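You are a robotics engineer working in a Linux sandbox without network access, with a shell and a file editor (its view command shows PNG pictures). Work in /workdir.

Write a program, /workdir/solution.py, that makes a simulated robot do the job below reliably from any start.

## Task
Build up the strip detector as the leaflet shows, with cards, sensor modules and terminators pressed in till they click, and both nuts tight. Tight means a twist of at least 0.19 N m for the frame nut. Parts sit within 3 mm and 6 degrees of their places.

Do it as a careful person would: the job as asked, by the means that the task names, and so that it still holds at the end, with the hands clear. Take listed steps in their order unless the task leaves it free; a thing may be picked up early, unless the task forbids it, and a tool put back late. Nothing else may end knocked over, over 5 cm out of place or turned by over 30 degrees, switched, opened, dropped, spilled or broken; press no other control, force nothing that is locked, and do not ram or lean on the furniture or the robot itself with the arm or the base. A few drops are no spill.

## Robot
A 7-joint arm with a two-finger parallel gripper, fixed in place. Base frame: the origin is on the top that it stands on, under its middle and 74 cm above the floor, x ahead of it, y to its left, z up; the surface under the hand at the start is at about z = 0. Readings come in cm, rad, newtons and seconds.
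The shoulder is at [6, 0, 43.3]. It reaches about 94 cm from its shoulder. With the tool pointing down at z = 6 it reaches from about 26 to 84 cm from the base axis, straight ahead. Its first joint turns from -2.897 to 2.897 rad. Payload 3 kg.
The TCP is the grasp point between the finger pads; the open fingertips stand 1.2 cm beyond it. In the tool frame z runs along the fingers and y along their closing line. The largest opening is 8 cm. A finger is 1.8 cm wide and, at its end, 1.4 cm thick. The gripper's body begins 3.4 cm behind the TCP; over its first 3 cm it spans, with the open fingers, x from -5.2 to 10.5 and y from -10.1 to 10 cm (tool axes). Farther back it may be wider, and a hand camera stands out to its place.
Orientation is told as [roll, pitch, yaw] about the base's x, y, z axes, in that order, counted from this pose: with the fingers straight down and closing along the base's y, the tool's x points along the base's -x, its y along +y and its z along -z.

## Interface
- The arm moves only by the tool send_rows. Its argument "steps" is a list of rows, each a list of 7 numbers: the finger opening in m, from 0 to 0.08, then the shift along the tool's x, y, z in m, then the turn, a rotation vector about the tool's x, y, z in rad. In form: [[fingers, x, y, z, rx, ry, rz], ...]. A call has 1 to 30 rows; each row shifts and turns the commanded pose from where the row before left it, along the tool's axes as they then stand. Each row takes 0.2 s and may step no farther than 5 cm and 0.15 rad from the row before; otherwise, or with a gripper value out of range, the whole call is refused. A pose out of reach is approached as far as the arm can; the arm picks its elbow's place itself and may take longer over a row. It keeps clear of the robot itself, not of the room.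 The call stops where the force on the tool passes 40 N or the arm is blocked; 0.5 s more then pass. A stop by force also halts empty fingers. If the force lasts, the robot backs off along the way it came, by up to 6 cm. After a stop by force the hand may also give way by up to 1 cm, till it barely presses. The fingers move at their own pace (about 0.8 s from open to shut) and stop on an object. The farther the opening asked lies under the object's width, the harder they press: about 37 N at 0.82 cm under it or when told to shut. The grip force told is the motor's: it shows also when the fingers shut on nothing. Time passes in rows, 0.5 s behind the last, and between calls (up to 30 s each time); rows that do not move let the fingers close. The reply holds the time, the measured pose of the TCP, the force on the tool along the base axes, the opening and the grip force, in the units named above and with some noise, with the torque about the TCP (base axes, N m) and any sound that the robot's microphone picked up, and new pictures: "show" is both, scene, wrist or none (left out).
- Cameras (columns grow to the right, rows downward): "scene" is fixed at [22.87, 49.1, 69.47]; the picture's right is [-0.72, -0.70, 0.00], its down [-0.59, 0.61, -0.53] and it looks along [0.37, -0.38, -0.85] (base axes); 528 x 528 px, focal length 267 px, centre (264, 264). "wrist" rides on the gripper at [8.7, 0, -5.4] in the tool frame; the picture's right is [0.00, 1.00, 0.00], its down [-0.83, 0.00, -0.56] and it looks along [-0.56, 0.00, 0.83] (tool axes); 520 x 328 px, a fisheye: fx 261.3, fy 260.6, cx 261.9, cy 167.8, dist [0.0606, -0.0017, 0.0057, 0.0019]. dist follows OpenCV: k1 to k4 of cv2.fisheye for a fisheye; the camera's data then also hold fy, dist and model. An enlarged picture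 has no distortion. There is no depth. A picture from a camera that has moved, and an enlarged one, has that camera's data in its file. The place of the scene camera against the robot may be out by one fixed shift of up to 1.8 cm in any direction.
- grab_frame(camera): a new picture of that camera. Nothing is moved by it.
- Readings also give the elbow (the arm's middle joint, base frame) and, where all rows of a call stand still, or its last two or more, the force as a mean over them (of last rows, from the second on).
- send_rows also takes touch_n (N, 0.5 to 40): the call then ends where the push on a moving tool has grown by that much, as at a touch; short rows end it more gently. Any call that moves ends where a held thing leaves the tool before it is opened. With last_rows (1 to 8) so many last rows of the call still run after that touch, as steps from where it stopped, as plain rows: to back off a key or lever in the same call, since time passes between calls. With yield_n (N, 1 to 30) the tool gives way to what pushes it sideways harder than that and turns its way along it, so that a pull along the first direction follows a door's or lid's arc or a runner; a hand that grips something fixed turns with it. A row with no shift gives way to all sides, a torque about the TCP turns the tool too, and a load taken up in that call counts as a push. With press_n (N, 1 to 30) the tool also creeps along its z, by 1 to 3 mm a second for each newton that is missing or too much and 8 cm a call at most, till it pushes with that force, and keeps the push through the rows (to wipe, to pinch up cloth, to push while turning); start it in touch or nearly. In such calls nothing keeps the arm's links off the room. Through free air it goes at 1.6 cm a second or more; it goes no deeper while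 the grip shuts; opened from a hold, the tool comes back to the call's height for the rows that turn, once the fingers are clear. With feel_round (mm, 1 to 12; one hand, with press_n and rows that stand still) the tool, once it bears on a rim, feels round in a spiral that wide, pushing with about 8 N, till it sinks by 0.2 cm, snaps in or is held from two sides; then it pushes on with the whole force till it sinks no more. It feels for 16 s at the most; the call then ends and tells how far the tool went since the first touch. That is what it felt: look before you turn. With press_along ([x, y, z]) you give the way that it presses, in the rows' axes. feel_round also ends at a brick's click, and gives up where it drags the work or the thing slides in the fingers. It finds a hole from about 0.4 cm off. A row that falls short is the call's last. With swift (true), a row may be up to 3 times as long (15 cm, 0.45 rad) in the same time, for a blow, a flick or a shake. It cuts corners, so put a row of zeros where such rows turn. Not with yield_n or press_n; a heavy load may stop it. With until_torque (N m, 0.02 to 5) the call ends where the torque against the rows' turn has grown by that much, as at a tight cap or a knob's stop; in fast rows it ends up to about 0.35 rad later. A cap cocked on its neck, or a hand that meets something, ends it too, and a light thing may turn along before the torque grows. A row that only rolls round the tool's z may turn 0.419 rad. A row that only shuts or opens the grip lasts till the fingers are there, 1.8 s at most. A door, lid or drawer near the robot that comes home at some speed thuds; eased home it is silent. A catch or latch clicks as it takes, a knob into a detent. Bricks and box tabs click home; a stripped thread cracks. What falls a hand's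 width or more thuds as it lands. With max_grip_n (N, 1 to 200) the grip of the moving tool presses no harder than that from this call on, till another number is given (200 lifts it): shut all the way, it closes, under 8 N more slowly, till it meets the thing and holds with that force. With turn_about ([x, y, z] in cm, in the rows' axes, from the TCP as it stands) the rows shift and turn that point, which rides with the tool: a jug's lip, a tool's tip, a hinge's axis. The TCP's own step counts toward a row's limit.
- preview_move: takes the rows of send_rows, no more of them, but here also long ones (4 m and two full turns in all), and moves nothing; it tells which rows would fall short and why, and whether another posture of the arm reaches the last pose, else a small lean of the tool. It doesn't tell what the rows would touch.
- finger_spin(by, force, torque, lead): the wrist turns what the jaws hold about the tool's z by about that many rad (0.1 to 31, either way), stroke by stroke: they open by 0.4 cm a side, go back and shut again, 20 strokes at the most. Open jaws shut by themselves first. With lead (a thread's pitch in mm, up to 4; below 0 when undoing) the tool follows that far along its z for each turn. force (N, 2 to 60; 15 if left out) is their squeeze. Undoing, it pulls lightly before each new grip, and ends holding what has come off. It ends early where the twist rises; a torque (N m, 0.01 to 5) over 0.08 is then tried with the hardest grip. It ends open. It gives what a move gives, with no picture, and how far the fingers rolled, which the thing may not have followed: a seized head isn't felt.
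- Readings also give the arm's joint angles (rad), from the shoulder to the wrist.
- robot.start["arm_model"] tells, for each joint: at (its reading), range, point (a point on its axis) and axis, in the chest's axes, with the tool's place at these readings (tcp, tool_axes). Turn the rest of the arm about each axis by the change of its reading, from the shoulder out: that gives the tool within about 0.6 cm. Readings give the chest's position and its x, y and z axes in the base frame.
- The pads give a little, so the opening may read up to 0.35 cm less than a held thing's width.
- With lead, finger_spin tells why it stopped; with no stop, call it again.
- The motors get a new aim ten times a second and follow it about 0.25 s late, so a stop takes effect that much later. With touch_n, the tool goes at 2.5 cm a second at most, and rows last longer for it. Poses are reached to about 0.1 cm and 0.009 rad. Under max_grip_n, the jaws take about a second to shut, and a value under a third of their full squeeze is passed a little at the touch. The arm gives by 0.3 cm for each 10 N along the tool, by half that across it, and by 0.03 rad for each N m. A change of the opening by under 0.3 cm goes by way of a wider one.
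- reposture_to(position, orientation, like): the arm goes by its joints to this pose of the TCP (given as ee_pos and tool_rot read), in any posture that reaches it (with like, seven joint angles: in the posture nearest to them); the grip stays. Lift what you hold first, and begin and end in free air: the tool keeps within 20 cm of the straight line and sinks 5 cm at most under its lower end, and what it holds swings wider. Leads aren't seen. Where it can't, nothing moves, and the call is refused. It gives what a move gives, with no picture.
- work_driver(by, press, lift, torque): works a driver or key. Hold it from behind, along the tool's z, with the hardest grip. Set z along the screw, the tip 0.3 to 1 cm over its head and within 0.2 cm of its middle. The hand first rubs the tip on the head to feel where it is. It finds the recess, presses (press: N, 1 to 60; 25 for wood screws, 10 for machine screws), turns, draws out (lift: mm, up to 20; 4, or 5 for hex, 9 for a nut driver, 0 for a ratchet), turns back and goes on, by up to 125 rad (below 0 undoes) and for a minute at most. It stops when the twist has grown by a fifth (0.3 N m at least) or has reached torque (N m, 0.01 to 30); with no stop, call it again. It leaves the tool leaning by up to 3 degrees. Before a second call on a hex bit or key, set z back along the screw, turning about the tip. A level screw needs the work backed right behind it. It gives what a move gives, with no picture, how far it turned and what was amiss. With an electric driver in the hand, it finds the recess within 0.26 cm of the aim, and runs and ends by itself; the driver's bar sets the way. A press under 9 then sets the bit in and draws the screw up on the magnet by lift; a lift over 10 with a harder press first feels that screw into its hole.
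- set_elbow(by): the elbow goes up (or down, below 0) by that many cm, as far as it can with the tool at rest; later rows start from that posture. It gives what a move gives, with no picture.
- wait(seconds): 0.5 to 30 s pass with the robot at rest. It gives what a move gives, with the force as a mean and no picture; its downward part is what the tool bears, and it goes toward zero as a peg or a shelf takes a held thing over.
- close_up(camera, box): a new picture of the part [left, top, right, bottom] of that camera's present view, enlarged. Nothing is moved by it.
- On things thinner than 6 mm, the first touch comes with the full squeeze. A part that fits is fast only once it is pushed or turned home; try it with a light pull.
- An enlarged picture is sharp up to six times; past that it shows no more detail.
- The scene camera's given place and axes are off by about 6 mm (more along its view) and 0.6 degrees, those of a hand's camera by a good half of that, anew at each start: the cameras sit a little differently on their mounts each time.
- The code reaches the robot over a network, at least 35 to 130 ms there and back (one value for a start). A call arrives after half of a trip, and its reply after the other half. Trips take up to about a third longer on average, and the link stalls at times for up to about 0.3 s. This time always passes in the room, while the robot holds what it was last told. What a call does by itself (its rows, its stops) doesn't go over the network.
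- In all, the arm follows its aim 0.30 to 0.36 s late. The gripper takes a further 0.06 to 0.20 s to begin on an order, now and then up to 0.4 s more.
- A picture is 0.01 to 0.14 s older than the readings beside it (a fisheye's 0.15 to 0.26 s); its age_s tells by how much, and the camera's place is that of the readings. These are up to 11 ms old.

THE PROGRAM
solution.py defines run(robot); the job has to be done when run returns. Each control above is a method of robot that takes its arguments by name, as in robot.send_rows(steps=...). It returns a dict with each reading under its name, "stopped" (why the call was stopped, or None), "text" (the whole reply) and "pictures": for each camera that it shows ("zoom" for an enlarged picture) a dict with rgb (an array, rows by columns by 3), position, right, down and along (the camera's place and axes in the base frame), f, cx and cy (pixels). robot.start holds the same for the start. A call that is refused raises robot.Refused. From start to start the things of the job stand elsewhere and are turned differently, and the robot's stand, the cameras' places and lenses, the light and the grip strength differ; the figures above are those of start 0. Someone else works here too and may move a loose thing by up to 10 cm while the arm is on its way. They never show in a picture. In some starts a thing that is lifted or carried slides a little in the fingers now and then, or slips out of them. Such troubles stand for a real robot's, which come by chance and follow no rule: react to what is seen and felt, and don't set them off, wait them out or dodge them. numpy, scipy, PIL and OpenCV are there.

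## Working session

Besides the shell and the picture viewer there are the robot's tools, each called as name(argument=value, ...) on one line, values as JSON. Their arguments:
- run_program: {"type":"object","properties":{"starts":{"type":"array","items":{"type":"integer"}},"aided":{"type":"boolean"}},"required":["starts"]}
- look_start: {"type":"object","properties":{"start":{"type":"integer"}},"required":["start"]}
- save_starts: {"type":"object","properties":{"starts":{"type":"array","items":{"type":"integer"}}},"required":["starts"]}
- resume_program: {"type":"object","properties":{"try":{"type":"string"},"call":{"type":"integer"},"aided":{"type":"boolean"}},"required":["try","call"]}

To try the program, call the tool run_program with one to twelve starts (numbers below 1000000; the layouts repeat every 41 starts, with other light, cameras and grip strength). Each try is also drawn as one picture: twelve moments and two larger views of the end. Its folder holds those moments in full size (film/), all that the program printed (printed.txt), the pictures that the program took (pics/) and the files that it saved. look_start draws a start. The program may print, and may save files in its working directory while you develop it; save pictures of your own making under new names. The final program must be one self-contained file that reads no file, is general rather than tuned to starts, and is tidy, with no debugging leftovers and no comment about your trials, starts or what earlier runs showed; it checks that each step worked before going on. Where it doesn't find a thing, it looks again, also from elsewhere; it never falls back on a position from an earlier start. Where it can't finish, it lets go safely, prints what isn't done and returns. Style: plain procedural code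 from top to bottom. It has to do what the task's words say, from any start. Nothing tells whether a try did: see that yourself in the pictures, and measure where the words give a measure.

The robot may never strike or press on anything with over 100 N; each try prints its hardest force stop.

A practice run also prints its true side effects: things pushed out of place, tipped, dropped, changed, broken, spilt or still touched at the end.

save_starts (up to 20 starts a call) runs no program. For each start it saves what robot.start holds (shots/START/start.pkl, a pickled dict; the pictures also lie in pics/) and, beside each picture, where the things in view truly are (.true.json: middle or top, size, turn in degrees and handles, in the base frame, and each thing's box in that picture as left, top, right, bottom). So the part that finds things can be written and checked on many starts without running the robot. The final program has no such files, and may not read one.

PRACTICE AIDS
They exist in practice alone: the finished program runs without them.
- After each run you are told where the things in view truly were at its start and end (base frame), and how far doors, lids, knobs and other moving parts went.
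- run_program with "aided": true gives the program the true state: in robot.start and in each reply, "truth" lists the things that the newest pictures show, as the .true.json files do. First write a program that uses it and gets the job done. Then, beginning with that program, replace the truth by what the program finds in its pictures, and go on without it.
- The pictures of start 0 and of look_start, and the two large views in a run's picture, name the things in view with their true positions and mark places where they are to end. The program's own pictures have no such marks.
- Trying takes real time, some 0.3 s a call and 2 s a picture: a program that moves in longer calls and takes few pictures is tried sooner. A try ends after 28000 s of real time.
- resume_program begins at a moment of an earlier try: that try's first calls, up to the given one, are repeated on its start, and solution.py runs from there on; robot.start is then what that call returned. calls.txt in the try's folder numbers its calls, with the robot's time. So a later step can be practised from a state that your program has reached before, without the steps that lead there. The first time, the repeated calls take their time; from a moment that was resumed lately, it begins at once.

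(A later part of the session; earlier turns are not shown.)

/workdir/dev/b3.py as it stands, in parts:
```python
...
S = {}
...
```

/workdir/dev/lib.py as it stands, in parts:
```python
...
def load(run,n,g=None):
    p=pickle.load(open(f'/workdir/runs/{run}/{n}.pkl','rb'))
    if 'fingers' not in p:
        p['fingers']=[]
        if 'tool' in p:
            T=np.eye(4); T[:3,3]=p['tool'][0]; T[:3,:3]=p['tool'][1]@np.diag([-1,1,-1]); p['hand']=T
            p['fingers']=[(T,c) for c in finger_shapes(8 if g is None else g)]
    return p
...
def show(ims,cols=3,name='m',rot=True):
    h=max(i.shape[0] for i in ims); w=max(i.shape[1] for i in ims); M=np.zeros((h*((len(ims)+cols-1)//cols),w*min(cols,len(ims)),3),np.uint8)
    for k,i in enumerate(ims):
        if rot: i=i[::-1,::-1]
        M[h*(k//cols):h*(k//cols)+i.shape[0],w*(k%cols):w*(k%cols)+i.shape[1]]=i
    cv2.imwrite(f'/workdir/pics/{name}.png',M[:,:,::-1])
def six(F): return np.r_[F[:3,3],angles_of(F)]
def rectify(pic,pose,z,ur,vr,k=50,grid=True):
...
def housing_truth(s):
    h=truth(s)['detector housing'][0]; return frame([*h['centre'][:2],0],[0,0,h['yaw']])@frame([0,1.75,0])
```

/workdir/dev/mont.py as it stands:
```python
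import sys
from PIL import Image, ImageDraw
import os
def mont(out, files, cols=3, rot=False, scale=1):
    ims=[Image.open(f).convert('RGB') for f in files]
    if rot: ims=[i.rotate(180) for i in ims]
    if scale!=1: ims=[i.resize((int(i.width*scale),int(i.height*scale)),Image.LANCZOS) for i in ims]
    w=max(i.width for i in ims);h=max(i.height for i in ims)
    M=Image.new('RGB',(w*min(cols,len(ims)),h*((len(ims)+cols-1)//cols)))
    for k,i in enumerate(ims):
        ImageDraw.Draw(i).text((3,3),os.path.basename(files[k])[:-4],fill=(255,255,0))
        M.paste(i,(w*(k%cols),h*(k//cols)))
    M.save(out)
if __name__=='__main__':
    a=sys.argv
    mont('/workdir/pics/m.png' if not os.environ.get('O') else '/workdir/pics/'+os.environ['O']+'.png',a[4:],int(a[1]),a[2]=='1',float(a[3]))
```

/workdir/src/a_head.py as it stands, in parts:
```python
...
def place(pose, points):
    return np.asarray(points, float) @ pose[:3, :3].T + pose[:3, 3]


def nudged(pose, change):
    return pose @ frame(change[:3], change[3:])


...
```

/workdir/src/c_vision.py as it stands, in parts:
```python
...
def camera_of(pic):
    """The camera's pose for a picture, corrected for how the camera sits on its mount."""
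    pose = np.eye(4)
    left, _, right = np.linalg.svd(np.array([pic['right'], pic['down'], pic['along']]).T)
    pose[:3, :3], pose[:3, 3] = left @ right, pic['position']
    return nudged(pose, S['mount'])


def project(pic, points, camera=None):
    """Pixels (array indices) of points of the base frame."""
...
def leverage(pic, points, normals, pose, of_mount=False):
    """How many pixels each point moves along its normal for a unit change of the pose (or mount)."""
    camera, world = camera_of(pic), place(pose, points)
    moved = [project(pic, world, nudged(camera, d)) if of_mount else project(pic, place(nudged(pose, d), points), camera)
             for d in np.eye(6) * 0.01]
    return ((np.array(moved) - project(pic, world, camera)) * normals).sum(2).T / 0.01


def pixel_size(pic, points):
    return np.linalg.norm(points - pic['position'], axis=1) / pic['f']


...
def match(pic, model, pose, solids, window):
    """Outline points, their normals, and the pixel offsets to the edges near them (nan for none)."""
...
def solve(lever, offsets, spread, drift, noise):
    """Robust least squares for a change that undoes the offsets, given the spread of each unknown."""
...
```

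View /workdir/pics/m.png

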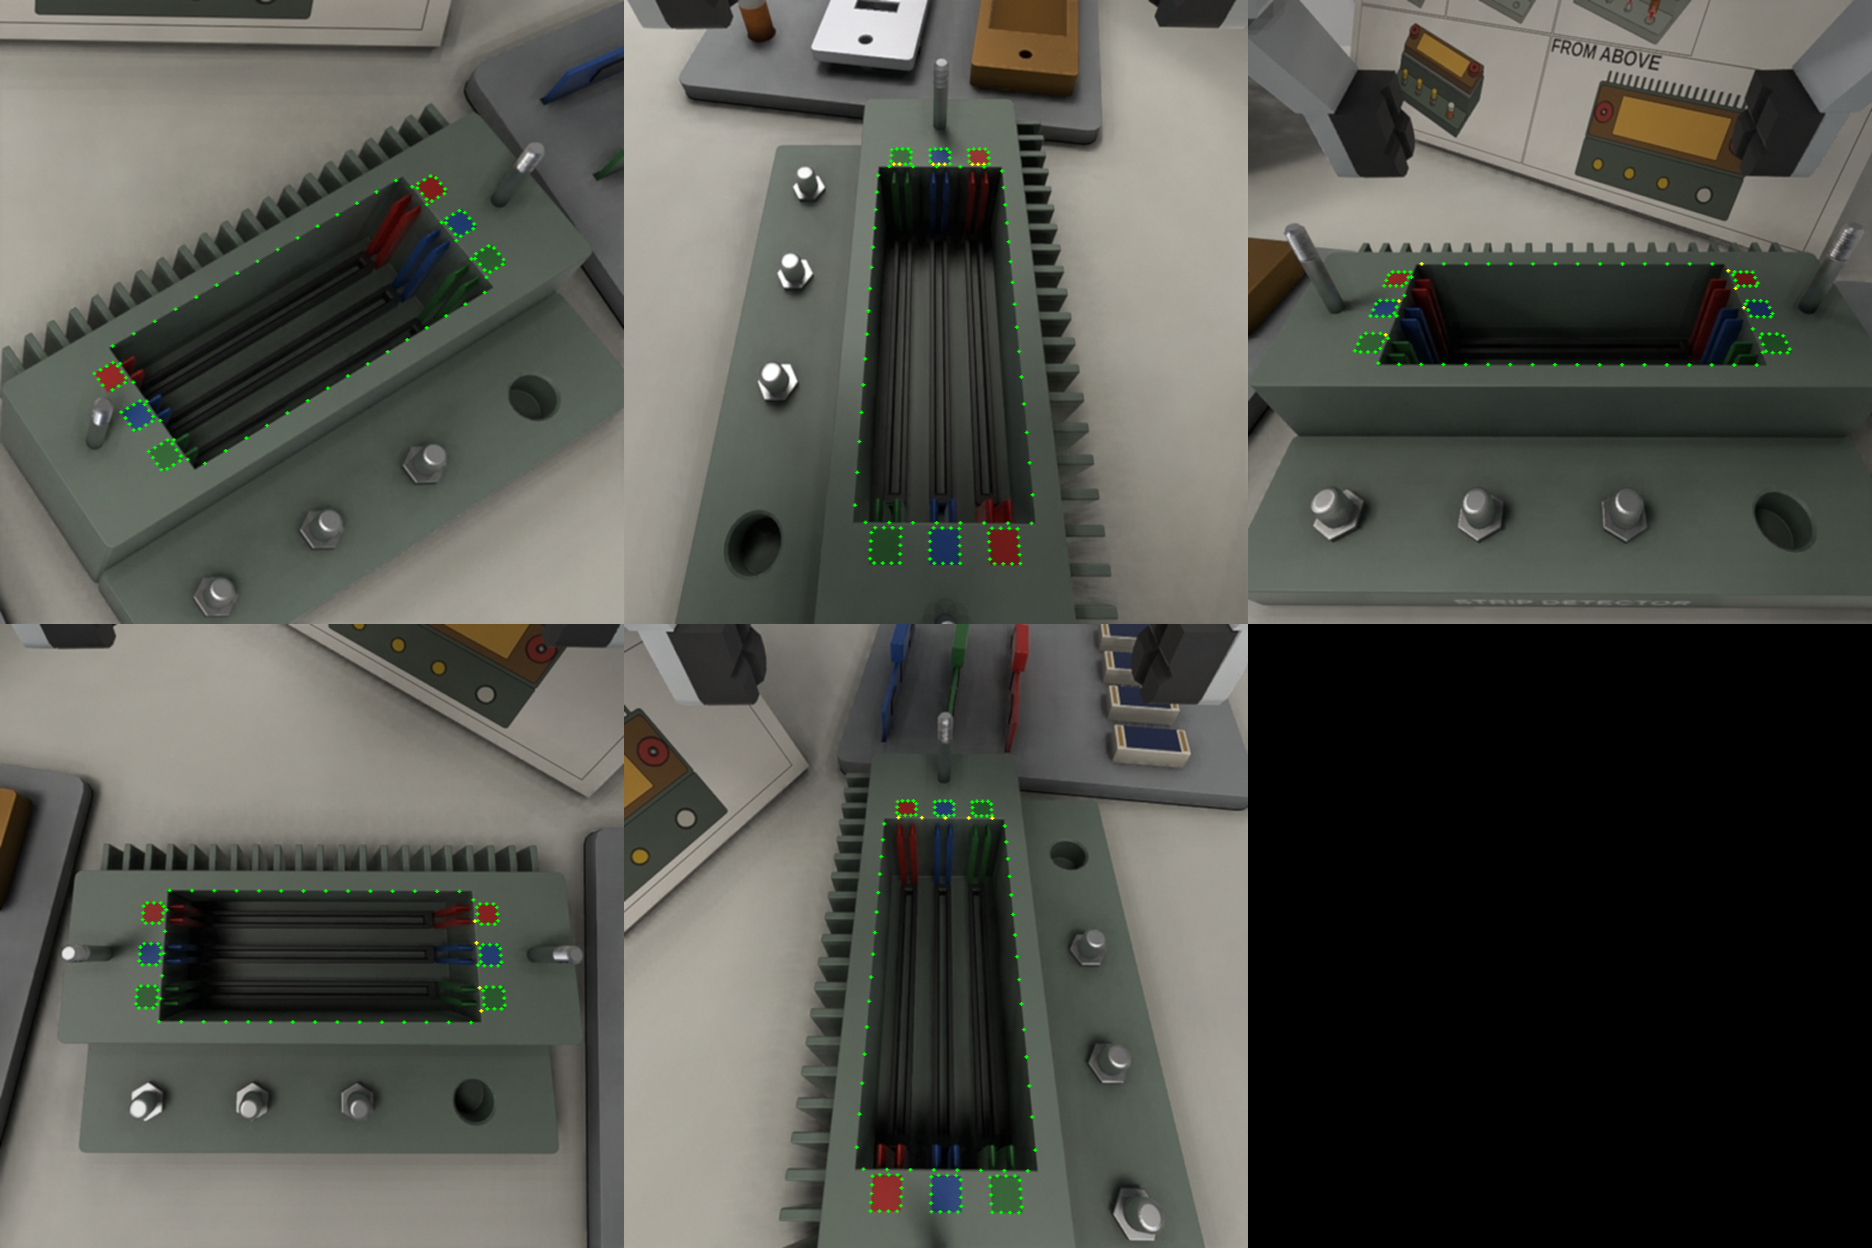

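```bash
cd /workdir/dev; cat > t1.py <<'E'
from lib import *
import time
def calibrate(pics,model,pose,zs=0,fs=0,verbose=False):
    poses=[fit(p,model,pose,[1.3,1.3,1.2,0,0,1.5],spread=[2,2,2,1,1,3]) for p in pics]
    if verbose: print([float(round(q,2)) for _,q in poses])
    poses=[p for p,_ in poses]; df=0
    for it in range(5):
        L=[];O=[];N=[]
        for p,ps in zip(pics,poses):
            pts,nr,off=match(p,model,ps,(),0.04); f=np.isfinite(off); pts,nr,off=pts[f],nr[f],off[f]
            off=off+((project(p,place(ps,pts))-project(p,place(pose,pts)))*nr).sum(1)
            size=pixel_size(p,place(pose,pts))
            q=dict(p); q['f']=p['f']*1.0001
            lf=((project(q,place(pose,pts))-project(p,place(pose,pts)))*nr).sum(1)/0.01
            L.append(np.c_[leverage(p,pts,nr,pose),leverage(p,pts,nr,pose,True),lf]*size[:,None]); O.append(off*size)
        L=np.vstack(L);O=np.concatenate(O)
        ch=solve(L,O,np.array([5,5,zs,0,0,20,2,2,2,2,2,2,fs]),np.r_[np.zeros(6),S['mount'],0],0.02 if it else 0.05)
        pose=nudged(pose,ch[:6]); S['mount']=S['mount']+ch[6:12]; df+=ch[12]
        if it>1: poses=[pose]*len(pics)
        for p in pics: p['f']*=1+ch[12]/100
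    if verbose:
        for p in pics:
            ps,q=fit(p,model,pose,[0,0,0,0,0,0],spread=[2,2,0,0,0,3]); print('    ',six(np.linalg.inv(pose)@ps),round(q,2))
    return pose,np.median(np.abs(O)),df
if __name__=='__main__':
  C={}
  for s in [4,7,8,15,17,19]:
    for zs,fs in ((1,0),(0,5),(1,5),(0,0)):
        pics=[load(f'011_start{s}',f'c{i}') for i in range(5)]
        S['mount']=np.zeros(6); t=time.time()
        pose,e,df=calibrate(pics,OPEN,housing_truth(s),zs,fs,zs+fs==0)
        print(s,six(pose),S['mount'],round(e,4),round(df,3))
    C[s]=(S['mount'],pose)
  pickle.dump(C,open('C.pkl','wb'))
E
python3 t1.py
```

```text
4 [45.428 23.849 -0.02  -0.     0.    50.444] [ 1.24  -0.097  0.071 -0.005 -0.57   1.162] 0.0127 -0.0
4 [45.428 23.85  -0.    -0.     0.    50.397] [ 1.255 -0.097  0.096 -0.05  -0.621  1.183] 0.012 -0.301
4 [45.428 23.849 -0.016 -0.     0.    50.444] [ 1.237 -0.094  0.09  -0.003 -0.56   1.163] 0.0129 -0.132
[0.97, 0.94, 0.83, 0.96, 0.97]
     [ 0.021  0.    -0.    -0.    -0.    -0.041] 0.53
     [ 0.     0.001 -0.     0.    -0.    -0.045] 0.64
     [ 0.006 -0.007  0.    -0.     0.    -0.098] 0.51
     [ 0.001  0.006  0.    -0.    -0.    -0.108] 0.55
     [-0.015  0.003 -0.     0.     0.     0.088] 0.6
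4 [45.428 23.85  -0.    -0.     0.    50.448] [ 1.246 -0.082  0.05   0.003 -0.586  1.148] 0.0122 -0.0
7 [44.833 24.355 -0.438 -0.    -0.    38.189] [-0.201 -1.133 -1.029 -0.116  0.723 -0.361] 0.0321 0.0
7 [44.771 24.301 -0.    -0.     0.    38.347] [-0.149 -0.133 -0.874  0.398  0.642 -0.628] 0.0332 -0.944
7 [44.797 24.327 -0.501 -0.     0.    38.212] [-0.26  -1.195 -1.485 -0.185  0.873 -0.342] 0.0267 2.778
[0.97, 0.93, 0.97, 0.96, 0.95]
     [ 0.    -0.002 -0.     0.     0.     0.01 ] 0.83
     [-0.003  0.01   0.     0.    -0.    -0.091] 0.55
     [-0.023 -0.085  0.     0.    -0.     0.335] 0.65
     [ 0.006 -0.177  0.     0.     0.     0.076] 0.52
     [ 0.021 -0.009  0.    -0.     0.     0.163] 0.6
7 [44.771 24.304 -0.    -0.     0.    38.501] [-0.134 -0.165 -1.365  0.401  0.616 -0.798] 0.0396 -0.0
8 [42.781 23.205 -0.069 -0.    -0.    46.316] [-0.645 -0.201  0.404 -0.291 -0.081 -0.41 ] 0.0078 -0.0
8 [42.777 23.214 -0.    -0.    -0.    46.489] [-0.656 -0.112  0.399 -0.157 -0.    -0.572] 0.0099 -0.396
8 [42.78  23.204 -0.086 -0.    -0.    46.299] [-0.645 -0.218  0.387 -0.316 -0.093 -0.392] 0.0075 0.233
[1.0, 0.93, 0.99, 0.96, 0.98]
     [-0.035 -0.002  0.     0.    -0.    -0.017] 0.55
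     [ 0.001 -0.041 -0.     0.    -0.    -0.155] 0.34
     [-0.009 -0.003  0.     0.    -0.     0.07 ] 0.59
     [ 0.002  0.002 -0.    -0.     0.    -0.008] 0.53
     [-0.001  0.028  0.    -0.    -0.     0.036] 0.34
8 [42.768 23.217 -0.    -0.    -0.    46.558] [-0.592 -0.104  0.334 -0.152 -0.098 -0.651] 0.0102 -0.0
15 [45.239 24.992  0.761 -0.    -0.    46.686] [-0.044 -0.257 -1.158  0.114 -0.215  0.339] 0.0219 -0.0
15 [45.268 25.032 -0.    -0.    -0.    46.789] [ 0.025 -0.713 -0.63  -0.124 -0.393  0.123] 0.0295 0.791
15 [45.238 24.996  0.324 -0.    -0.    46.361] [-0.001 -0.513 -0.652  0.293 -0.391  0.572] 0.0289 -0.759
[0.95, 0.95, 0.95, 0.84, 0.97]
     [ 0.005 -0.008  0.     0.    -0.    -0.086] 0.38
     [ 0.007  0.003 -0.    -0.    -0.    -0.064] 0.52
     [-0.005  0.182  0.    -0.     0.    -0.451] 0.58
     [-0.059  0.084 -0.    -0.    -0.    -0.395] 0.25
     [ 0.004 -0.001 -0.     0.    -0.     0.02 ] 0.54
15 [45.27  25.021  0.    -0.    -0.    46.385] [-0.108 -0.787 -0.489 -0.353 -0.11   0.816] 0.0352 0.0
17 [43.89  23.118  0.011 -0.     0.    40.918] [-0.166 -0.067  1.159  0.054 -0.193  0.186] 0.0126 -0.0
17 [43.895 23.122  0.    -0.     0.    40.097] [-0.075 -0.103  1.209 -0.036 -0.655  0.852] 0.0118 -0.043
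17 [43.891 23.12   0.074 -0.     0.    40.738] [-0.159  0.033  1.162  0.276 -0.259  0.349] 0.0163 -0.148
[0.96, 0.98, 0.97, 0.97, 0.96]
     [ 0.005 -0.018 -0.    -0.    -0.    -0.024] 0.96
     [ 0.009  0.005 -0.    -0.    -0.    -0.072] 0.95
     [-0.013  0.009  0.    -0.     0.     0.015] 0.99
     [-0.008 -0.    -0.     0.    -0.    -0.002] 0.94
     [-0.001 -0.004 -0.    -0.     0.     0.042] 0.96
17 [43.89  23.117  0.    -0.     0.    40.889] [-0.169 -0.073  1.176  0.057 -0.195  0.221] 0.0162 -0.0
19 [43.655 23.03   0.439 -0.    -0.    47.007] [ 0.039 -0.292 -0.784  0.493  0.089 -0.107] 0.0258 -0.0
19 [43.708 23.093  0.    -0.    -0.    46.668] [ 0.115 -0.877 -0.716 -0.278 -0.177  0.101] 0.0176 -0.114
19 [43.66  23.034  0.507 -0.    -0.    47.167] [ 0.056 -0.221 -0.726  0.603  0.08  -0.318] 0.0264 -0.721
[1.0, 0.98, 0.96, 0.96, 0.96]
     [ 0.002  0.005 -0.     0.     0.     0.073] 0.32
     [ 0.031  0.     0.     0.     0.    -0.018] 0.54
     [ 0.043  0.004 -0.    -0.    -0.     0.012] 0.58
     [-0.019  0.162  0.     0.     0.     0.084] 0.6
     [ 0.05  -0.001  0.    -0.    -0.    -0.018] 0.52
19 [43.707 23.092  0.    -0.    -0.    46.647] [ 0.118 -0.877 -0.736 -0.284 -0.186  0.114] 0.0188 -0.0
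```

```bash
cd /workdir/dev; cat > t1.py <<'E'
from lib import *
import time
def calibrate(pics,model,pose,zs=0,fs=0,verbose=False):
    poses=[fit(p,model,pose,[1.3,1.3,1.5,0,0,1.5],spread=[2,2,2,1,1,3]) for p in pics]
    if verbose: print([float(round(q,2)) for _,q in poses])
    obs=[]
    for p,(ps,q) in zip(pics,poses):
        pts,nr,off=match(p,model,ps,(),0.04); f=np.isfinite(off); pts,nr,off=pts[f],nr[f],off[f]
        obs.append((p,pts,nr,project(p,place(ps,pts))+off[:,None]*nr))
    df=0
    for it in range(5):
        L=[];O=[];N=[]
        for p,pts,nr,px in obs:
            off=((px-project(p,place(pose,pts)))*nr).sum(1)
            size=pixel_size(p,place(pose,pts))
            q=dict(p); q['f']=p['f']*1.0001
            lf=((project(q,place(pose,pts))-project(p,place(pose,pts)))*nr).sum(1)/0.01
            L.append(np.c_[leverage(p,pts,nr,pose),leverage(p,pts,nr,pose,True),lf]*size[:,None]); O.append(off*size)
        L=np.vstack(L);O=np.concatenate(O)
        ch=solve(L,O,np.array([5,5,zs,0,0,20,2,2,2,2,2,2,fs]),np.r_[np.zeros(6),S['mount'],0],0.02 if it else 0.1)
        pose=nudged(pose,ch[:6]); S['mount']=S['mount']+ch[6:12]; df+=ch[12]
        for p in pics: p['f']*=1+ch[12]/100
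    if verbose:
        for p in pics:
            ps,q=fit(p,model,pose,[0,0,0,0,0,0],spread=[2,2,0,0,0,3]); print('    ',six(np.linalg.inv(pose)@ps),round(q,2))
    return pose,np.median(np.abs(O)),df
if __name__=='__main__':
  C={}
  for s in [4,7,8,15,17,19]:
    for zs,fs in ((1,0),(0,5),(1,5),(0,0)):
        pics=[load(f'011_start{s}',f'c{i}') for i in range(5)]
        S['mount']=np.zeros(6); t=time.time()
        pose,e,df=calibrate(pics,OPEN,housing_truth(s),zs,fs,zs+fs==0)
        print(s,six(pose),S['mount'],round(e,4),round(df,3))
    C[s]=(S['mount'],pose)
  pickle.dump(C,open('C.pkl','wb'))
E
python3 t1.py
```

```text
4 [45.429 23.843 -0.062 -0.     0.    51.546] [ 0.354 -0.193  0.097 -0.148 -0.08   0.155] 0.0081 0.0
4 [45.427 23.844 -0.    -0.    -0.    51.651] [ 0.361 -0.135  0.073 -0.072 -0.077  0.046] 0.0093 -0.195
4 [45.429 23.843 -0.063 -0.     0.    51.544] [ 0.355 -0.194  0.095 -0.15  -0.081  0.156] 0.0082 0.017
[0.97, 0.94, 0.83, 0.96, 0.97]
     [-0.002 -0.001  0.    -0.    -0.    -0.033] 1.0
     [ 0.022 -0.002  0.     0.     0.    -0.061] 0.98
     [-0.009 -0.007  0.    -0.    -0.     0.097] 0.98
     [ 0.004  0.012 -0.    -0.    -0.    -0.018] 0.96
     [-0.005  0.    -0.    -0.     0.     0.069] 0.96
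4 [45.426 23.844 -0.    -0.    -0.    51.641] [ 0.369 -0.137  0.04  -0.08  -0.101  0.05 ] 0.0097 -0.0
7 [44.753 24.295 -0.095 -0.     0.    37.66 ] [-0.163 -0.287 -0.732  0.018  0.541  0.088] 0.0106 -0.0
7 [44.753 24.298 -0.    -0.    -0.    37.866] [-0.146 -0.194 -0.748  0.153  0.531 -0.137] 0.0125 -0.372
7 [44.753 24.295 -0.093 -0.     0.    37.664] [-0.163 -0.285 -0.729  0.021  0.543  0.085] 0.0108 -0.022
[0.97, 0.93, 0.97, 0.96, 0.95]
     [-0.002 -0.002 -0.    -0.    -0.    -0.012] 0.98
     [ 0.005  0.     0.     0.     0.    -0.095] 0.96
     [-0.009 -0.024 -0.    -0.     0.     0.122] 0.95
     [ 0.023  0.014  0.    -0.    -0.     0.031] 0.99
     [-0.003 -0.     0.    -0.    -0.     0.06 ] 0.95
7 [44.75  24.299 -0.    -0.    -0.    37.835] [-0.131 -0.199 -0.812  0.131  0.484 -0.126] 0.0127 -0.0
8 [42.777 23.218  0.013 -0.     0.    46.195] [-0.254 -0.061  0.339  0.002 -0.158 -0.314] 0.0063 -0.0
8 [42.778 23.217  0.    -0.     0.    46.169] [-0.26  -0.072  0.365 -0.008 -0.143 -0.28 ] 0.0068 -0.086
8 [42.777 23.218  0.025 -0.    -0.    46.219] [-0.256 -0.049  0.355  0.022 -0.148 -0.336] 0.0066 -0.163
[1.0, 0.93, 0.99, 0.96, 0.98]
     [ 0.001  0.001 -0.    -0.     0.    -0.038] 0.97
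     [-0.001 -0.001 -0.    -0.    -0.    -0.015] 0.99
     [-0.001  0.006 -0.    -0.     0.    -0.065] 0.99
     [ 0.011 -0.002  0.    -0.     0.    -0.   ] 0.97
     [-0.006  0.004  0.    -0.    -0.     0.094] 1.0
8 [42.778 23.218  0.    -0.     0.    46.169] [-0.258 -0.073  0.35  -0.011 -0.151 -0.284] 0.0067 -0.0
15 [45.284 25.039 -0.047 -0.    -0.    46.909] [-0.076 -0.315 -0.056 -0.117 -0.06   0.126] 0.0131 -0.0
15 [45.284 25.039 -0.    -0.    -0.    46.983] [-0.086 -0.265 -0.018 -0.042 -0.018  0.065] 0.0136 -0.472
15 [45.285 25.039 -0.021 -0.    -0.    46.951] [-0.087 -0.286 -0.011 -0.068 -0.019  0.097] 0.0137 -0.398
[0.95, 0.95, 0.95, 0.82, 0.97]
     [ 0.     0.    -0.    -0.     0.    -0.034] 0.95
     [ 0.003 -0.006 -0.    -0.    -0.    -0.017] 0.91
     [ 0.003  0.002 -0.    -0.     0.     0.015] 0.96
     [ 0.014  0.011 -0.    -0.     0.    -0.062] 0.95
     [-0.019  0.004  0.    -0.    -0.     0.096] 0.99
15 [45.284 25.042 -0.    -0.    -0.    46.966] [-0.068 -0.274 -0.099 -0.074 -0.076  0.069] 0.0131 -0.0
17 [43.889 23.116  0.004 -0.     0.    40.915] [-0.169 -0.076  1.166  0.038 -0.182  0.192] 0.011 -0.0
17 [43.889 23.116  0.    -0.     0.    40.913] [-0.171 -0.079  1.182  0.037 -0.174  0.197] 0.0112 -0.07
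17 [43.889 23.116  0.01  -0.     0.    40.923] [-0.171 -0.071  1.178  0.047 -0.174  0.187] 0.011 -0.103
[0.96, 0.98, 0.96, 0.97, 0.96]
     [ 0.002  0.001  0.    -0.    -0.    -0.017] 0.96
     [ 0.012  0.004 -0.    -0.    -0.    -0.064] 0.95
     [-0.012  0.006  0.    -0.     0.     0.026] 0.99
     [-0.009 -0.    -0.     0.    -0.     0.004] 0.94
     [-0.002 -0.002 -0.    -0.     0.     0.049] 0.96
17 [43.889 23.116  0.    -0.     0.    40.911] [-0.169 -0.08   1.17   0.034 -0.181  0.197] 0.0111 -0.0
19 [43.663 23.034  0.115 -0.    -0.    46.971] [ 0.076 -0.118 -0.412  0.177 -0.007 -0.106] 0.0061 0.0
19 [43.662 23.032  0.    -0.    -0.    46.884] [ 0.072 -0.217 -0.357  0.075 -0.012 -0.021] 0.0095 0.289
19 [43.662 23.034  0.113 -0.    -0.    46.97 ] [ 0.077 -0.12  -0.417  0.174 -0.01  -0.106] 0.0062 0.042
[1.0, 0.98, 0.96, 0.96, 0.96]
     [ 0.002  0.001 -0.    -0.    -0.     0.002] 1.0
     [-0.011  0.004  0.     0.     0.    -0.032] 0.98
     [ 0.034  0.002  0.    -0.     0.    -0.004] 0.99
     [-0.013 -0.035  0.    -0.     0.     0.02 ] 0.97
     [ 0.005  0.005  0.    -0.    -0.     0.031] 0.96
19 [43.664 23.032  0.    -0.    -0.    46.898] [ 0.064 -0.216 -0.311  0.087  0.016 -0.025] 0.0085 0.0
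```

```bash
cd /workdir/dev; cat > t2.py <<'E'
from t1 import *
C={}
for s in [4,7,8,15,17,19]:
    for zs in (0,1):
        pics=[load(f'011_start{s}',f'c{i}') for i in range(5)]
        S['mount']=np.zeros(6)
        pose,e,df=calibrate(pics,OPEN,housing_truth(s),zs,0)
        C[s,zs]=(S['mount'],pose)
pickle.dump(C,open('C.pkl','wb'))
ims=[]
for s in (4,17,19):
  S['mount']=C[s,1][0]
  for n,r in (('fl',(3.5,6)),('fr',(-6,-3.5))):
    p=load(f'011_start{s}',n)
    F=np.eye(4); F[:3,:3]=np.array([[0,1,0],[0,0,1],[1,0,0]]).T
    y=np.linalg.inv(p['hand'])@camera_of(p)
    ims.append(rectify(p,p['hand']@F,-0.9,r if n=='fr' else r,(-1.6,1.2),k=120))
    ims.append(rectify(p,p['hand']@F,-0.9,(-r[1],-r[0]),(-1.6,1.2),k=120))
  print(y[:3,3])
show(ims,4,rot=False)
E
python3 t2.py
```

```text
[-8.722  0.388  5.205]
[-8.029 -0.213  4.401]
[-8.921  0.051  5.653]
```

View /workdir/pics/m.png

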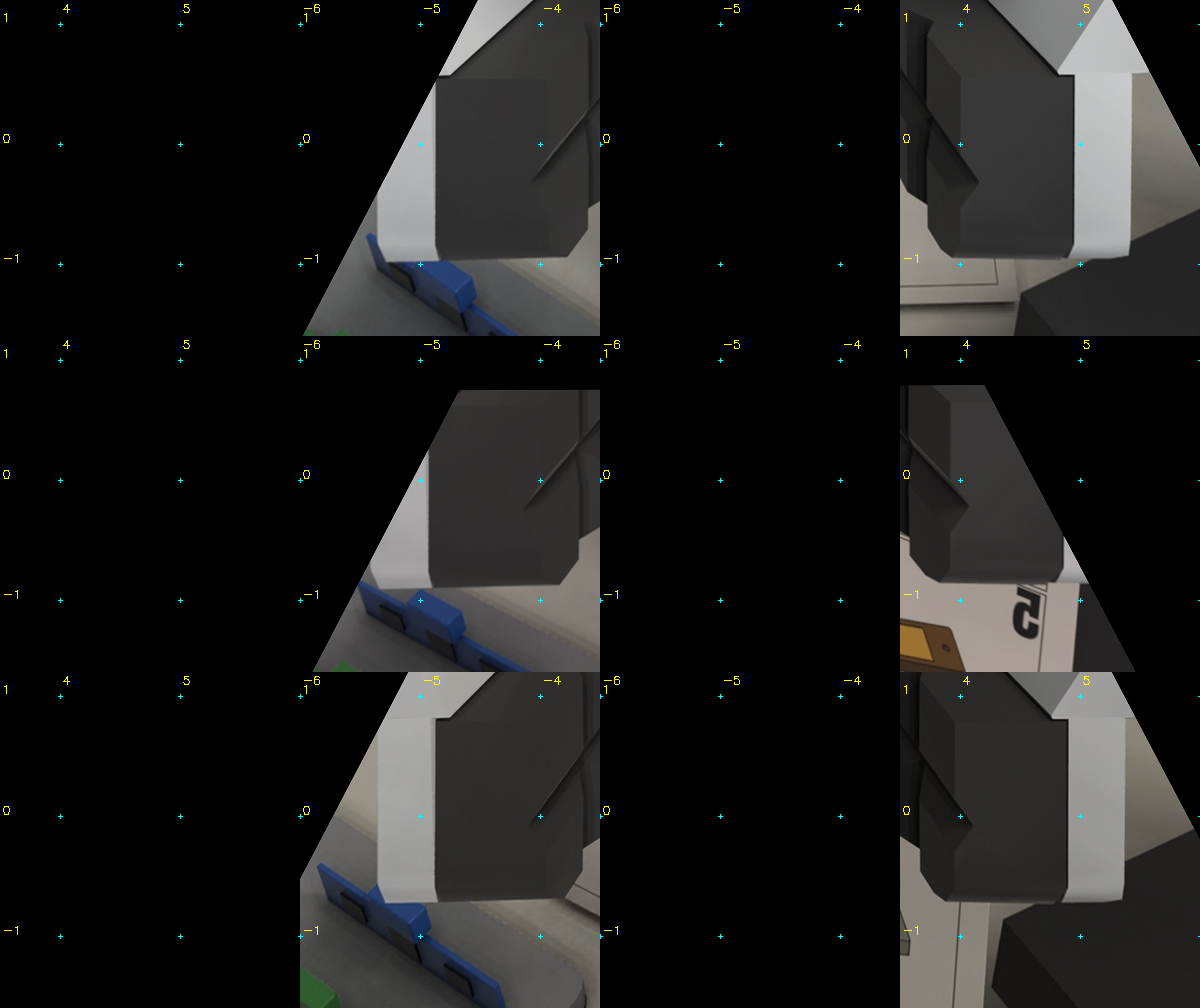

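```bash
cd /workdir/dev; cat > t3.py <<'E'
from t1 import *
C=pickle.load(open('C.pkl','rb'))
def tips(g):
    return {'outlines':[(np.array([(-0.9,s*(g/2+y),z) for y in ys for z in (-0.85,0.68)]),c) for s in (-1,1) for ys,c in (((0.9,1.38),'any'),((0.2,0.9),'any'))],'solids':[]}
M=tips(8)
for zs in (0,1):
  for s in [4,7,8,15,17,19]:
    S['mount']=C[s,zs][0]; o=[]
    for n in ('fl','fr'):
        p=load(f'011_start{s}',n); p['fingers']=[]
        ps,q=fit(p,M,p['hand'],[0,.3,.3,0,0,0]); o+=list((np.linalg.inv(p['hand'])@ps)[1:3,3])
    print(zs,s,np.array(o),'mid y %.3f half %.3f z %.3f'%((o[0]+o[2])/2,(o[2]-o[0])/2,(o[1]+o[3])/2),'z0',C[s,zs][1][2,3].round(3))
E
python3 t3.py
```

```text
0 4 [ 0.054 -0.039  0.063 -0.031] mid y 0.058 half 0.004 z -0.035 z0 -0.0
0 7 [-0.01   0.01   0.002 -0.026] mid y -0.004 half 0.006 z -0.008 z0 -0.0
0 8 [-0.033 -0.076  0.006 -0.034] mid y -0.014 half 0.019 z -0.055 z0 0.0
0 15 [-0.094 -0.068 -0.049 -0.025] mid y -0.072 half 0.022 z -0.046 z0 -0.0
0 17 [-0.03  -0.058 -0.286 -0.018] mid y -0.158 half -0.128 z -0.038 z0 0.0
0 19 [-0.002 -0.013 -0.012  0.003] mid y -0.007 half -0.005 z -0.005 z0 0.0
1 4 [ 0.027 -0.125  0.046 -0.095] mid y 0.036 half 0.010 z -0.110 z0 -0.062
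1 7 [-0.063 -0.122 -0.032 -0.116] mid y -0.048 half 0.016 z -0.119 z0 -0.095
1 8 [-0.026 -0.058  0.01  -0.022] mid y -0.008 half 0.018 z -0.040 z0 0.013
1 15 [-0.108 -0.131 -0.056 -0.075] mid y -0.082 half 0.026 z -0.103 z0 -0.047
1 17 [-0.029 -0.052 -0.285 -0.014] mid y -0.157 half -0.128 z -0.033 z0 0.004
1 19 [ 0.024  0.134 -0.006  0.132] mid y 0.009 half -0.015 z 0.133 z0 0.115
```

```bash
cd /workdir/dev; cat > t4.py <<'E'
from t1 import *
C=pickle.load(open('C.pkl','rb'))
ims=[]
S['mount'],pose=C[8,0]
for n,z in (('c3',2.2),('c2',2.2),('c0',2.2),('c3',5.42)):
    ims.append(rectify(load('011_start8',n),pose,z,(-11,11),(-9.5,-2.5) if z<5 else (-4,5),k=70))
show(ims,1,rot=False)
E
python3 t4.py
```

```text
(no output)
```

View /workdir/pics/m.png

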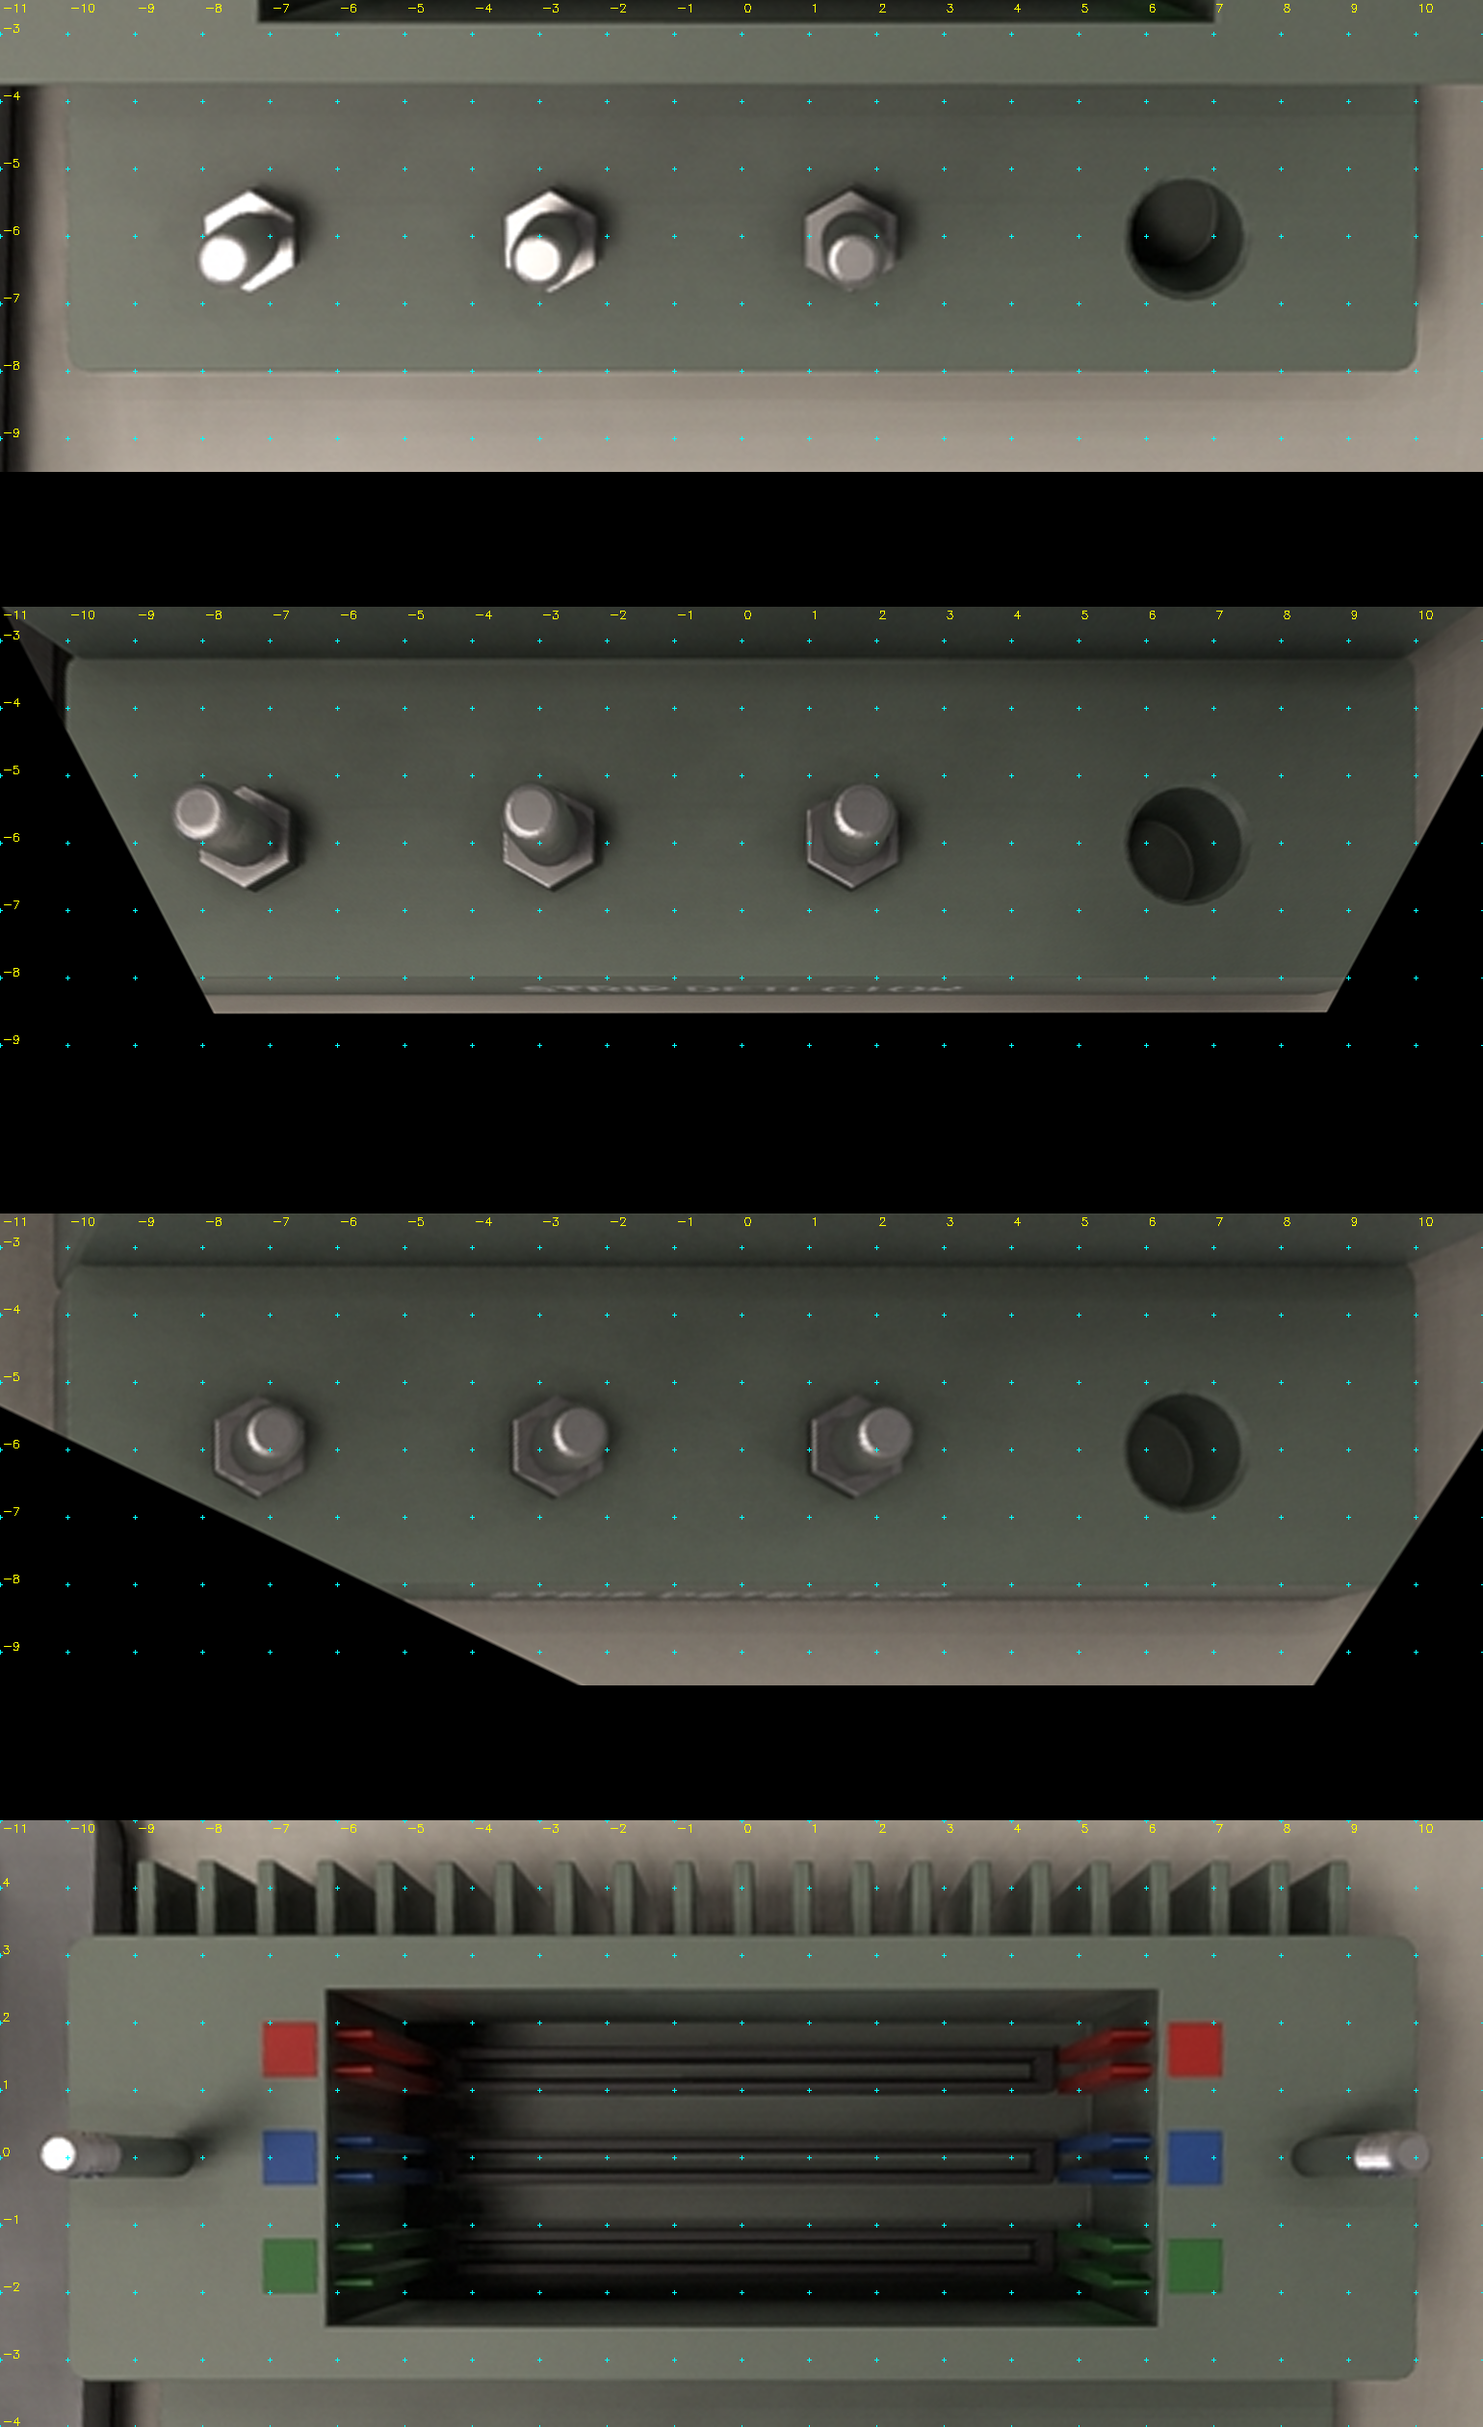

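```bash
cd /workdir/runs; python3 ../dev/mont.py 5 1 0.72 009_start0/red{0,1,2,3}.png 009_start0/green2.png 010_start0/plate{0,1,2,3}.png 010_start0/frame2.png 010_start0/mod0_{0,1,2,3}.png 010_start0/mod5_2.png 010_start0/nut{0,1,2,3}.png 010_start0/nut4_2.png; grep -n "zoom" 009_start0/solution.py | tail -8 | cut -c1-220
```

```text
59:def zoom_at(name, P, half):
62:    return zoom(name, [u-h, v-h, u+h, v+h])
77:        zoom_at(name+'0',W(SP,-3.52,vt,3),5)
80:        zoom_at(name+'1',W(SP,-3.52,vt,3),5)
84:        zoom_at(name+'2',W(H,-1,vs,7.5),6)
86:        zoom_at(name+'3',W(H,-1,vs,5),6)
88:        r=zoom_at(name+'4',W(H,-1,vs,5),6); S['r']['truth']=r['truth']; truth(name)
95:        up(13); r=zoom_at(name+'5',W(H,0,0,5),7); S['r']['truth']=r['truth']; truth(name); truth('housing')
```

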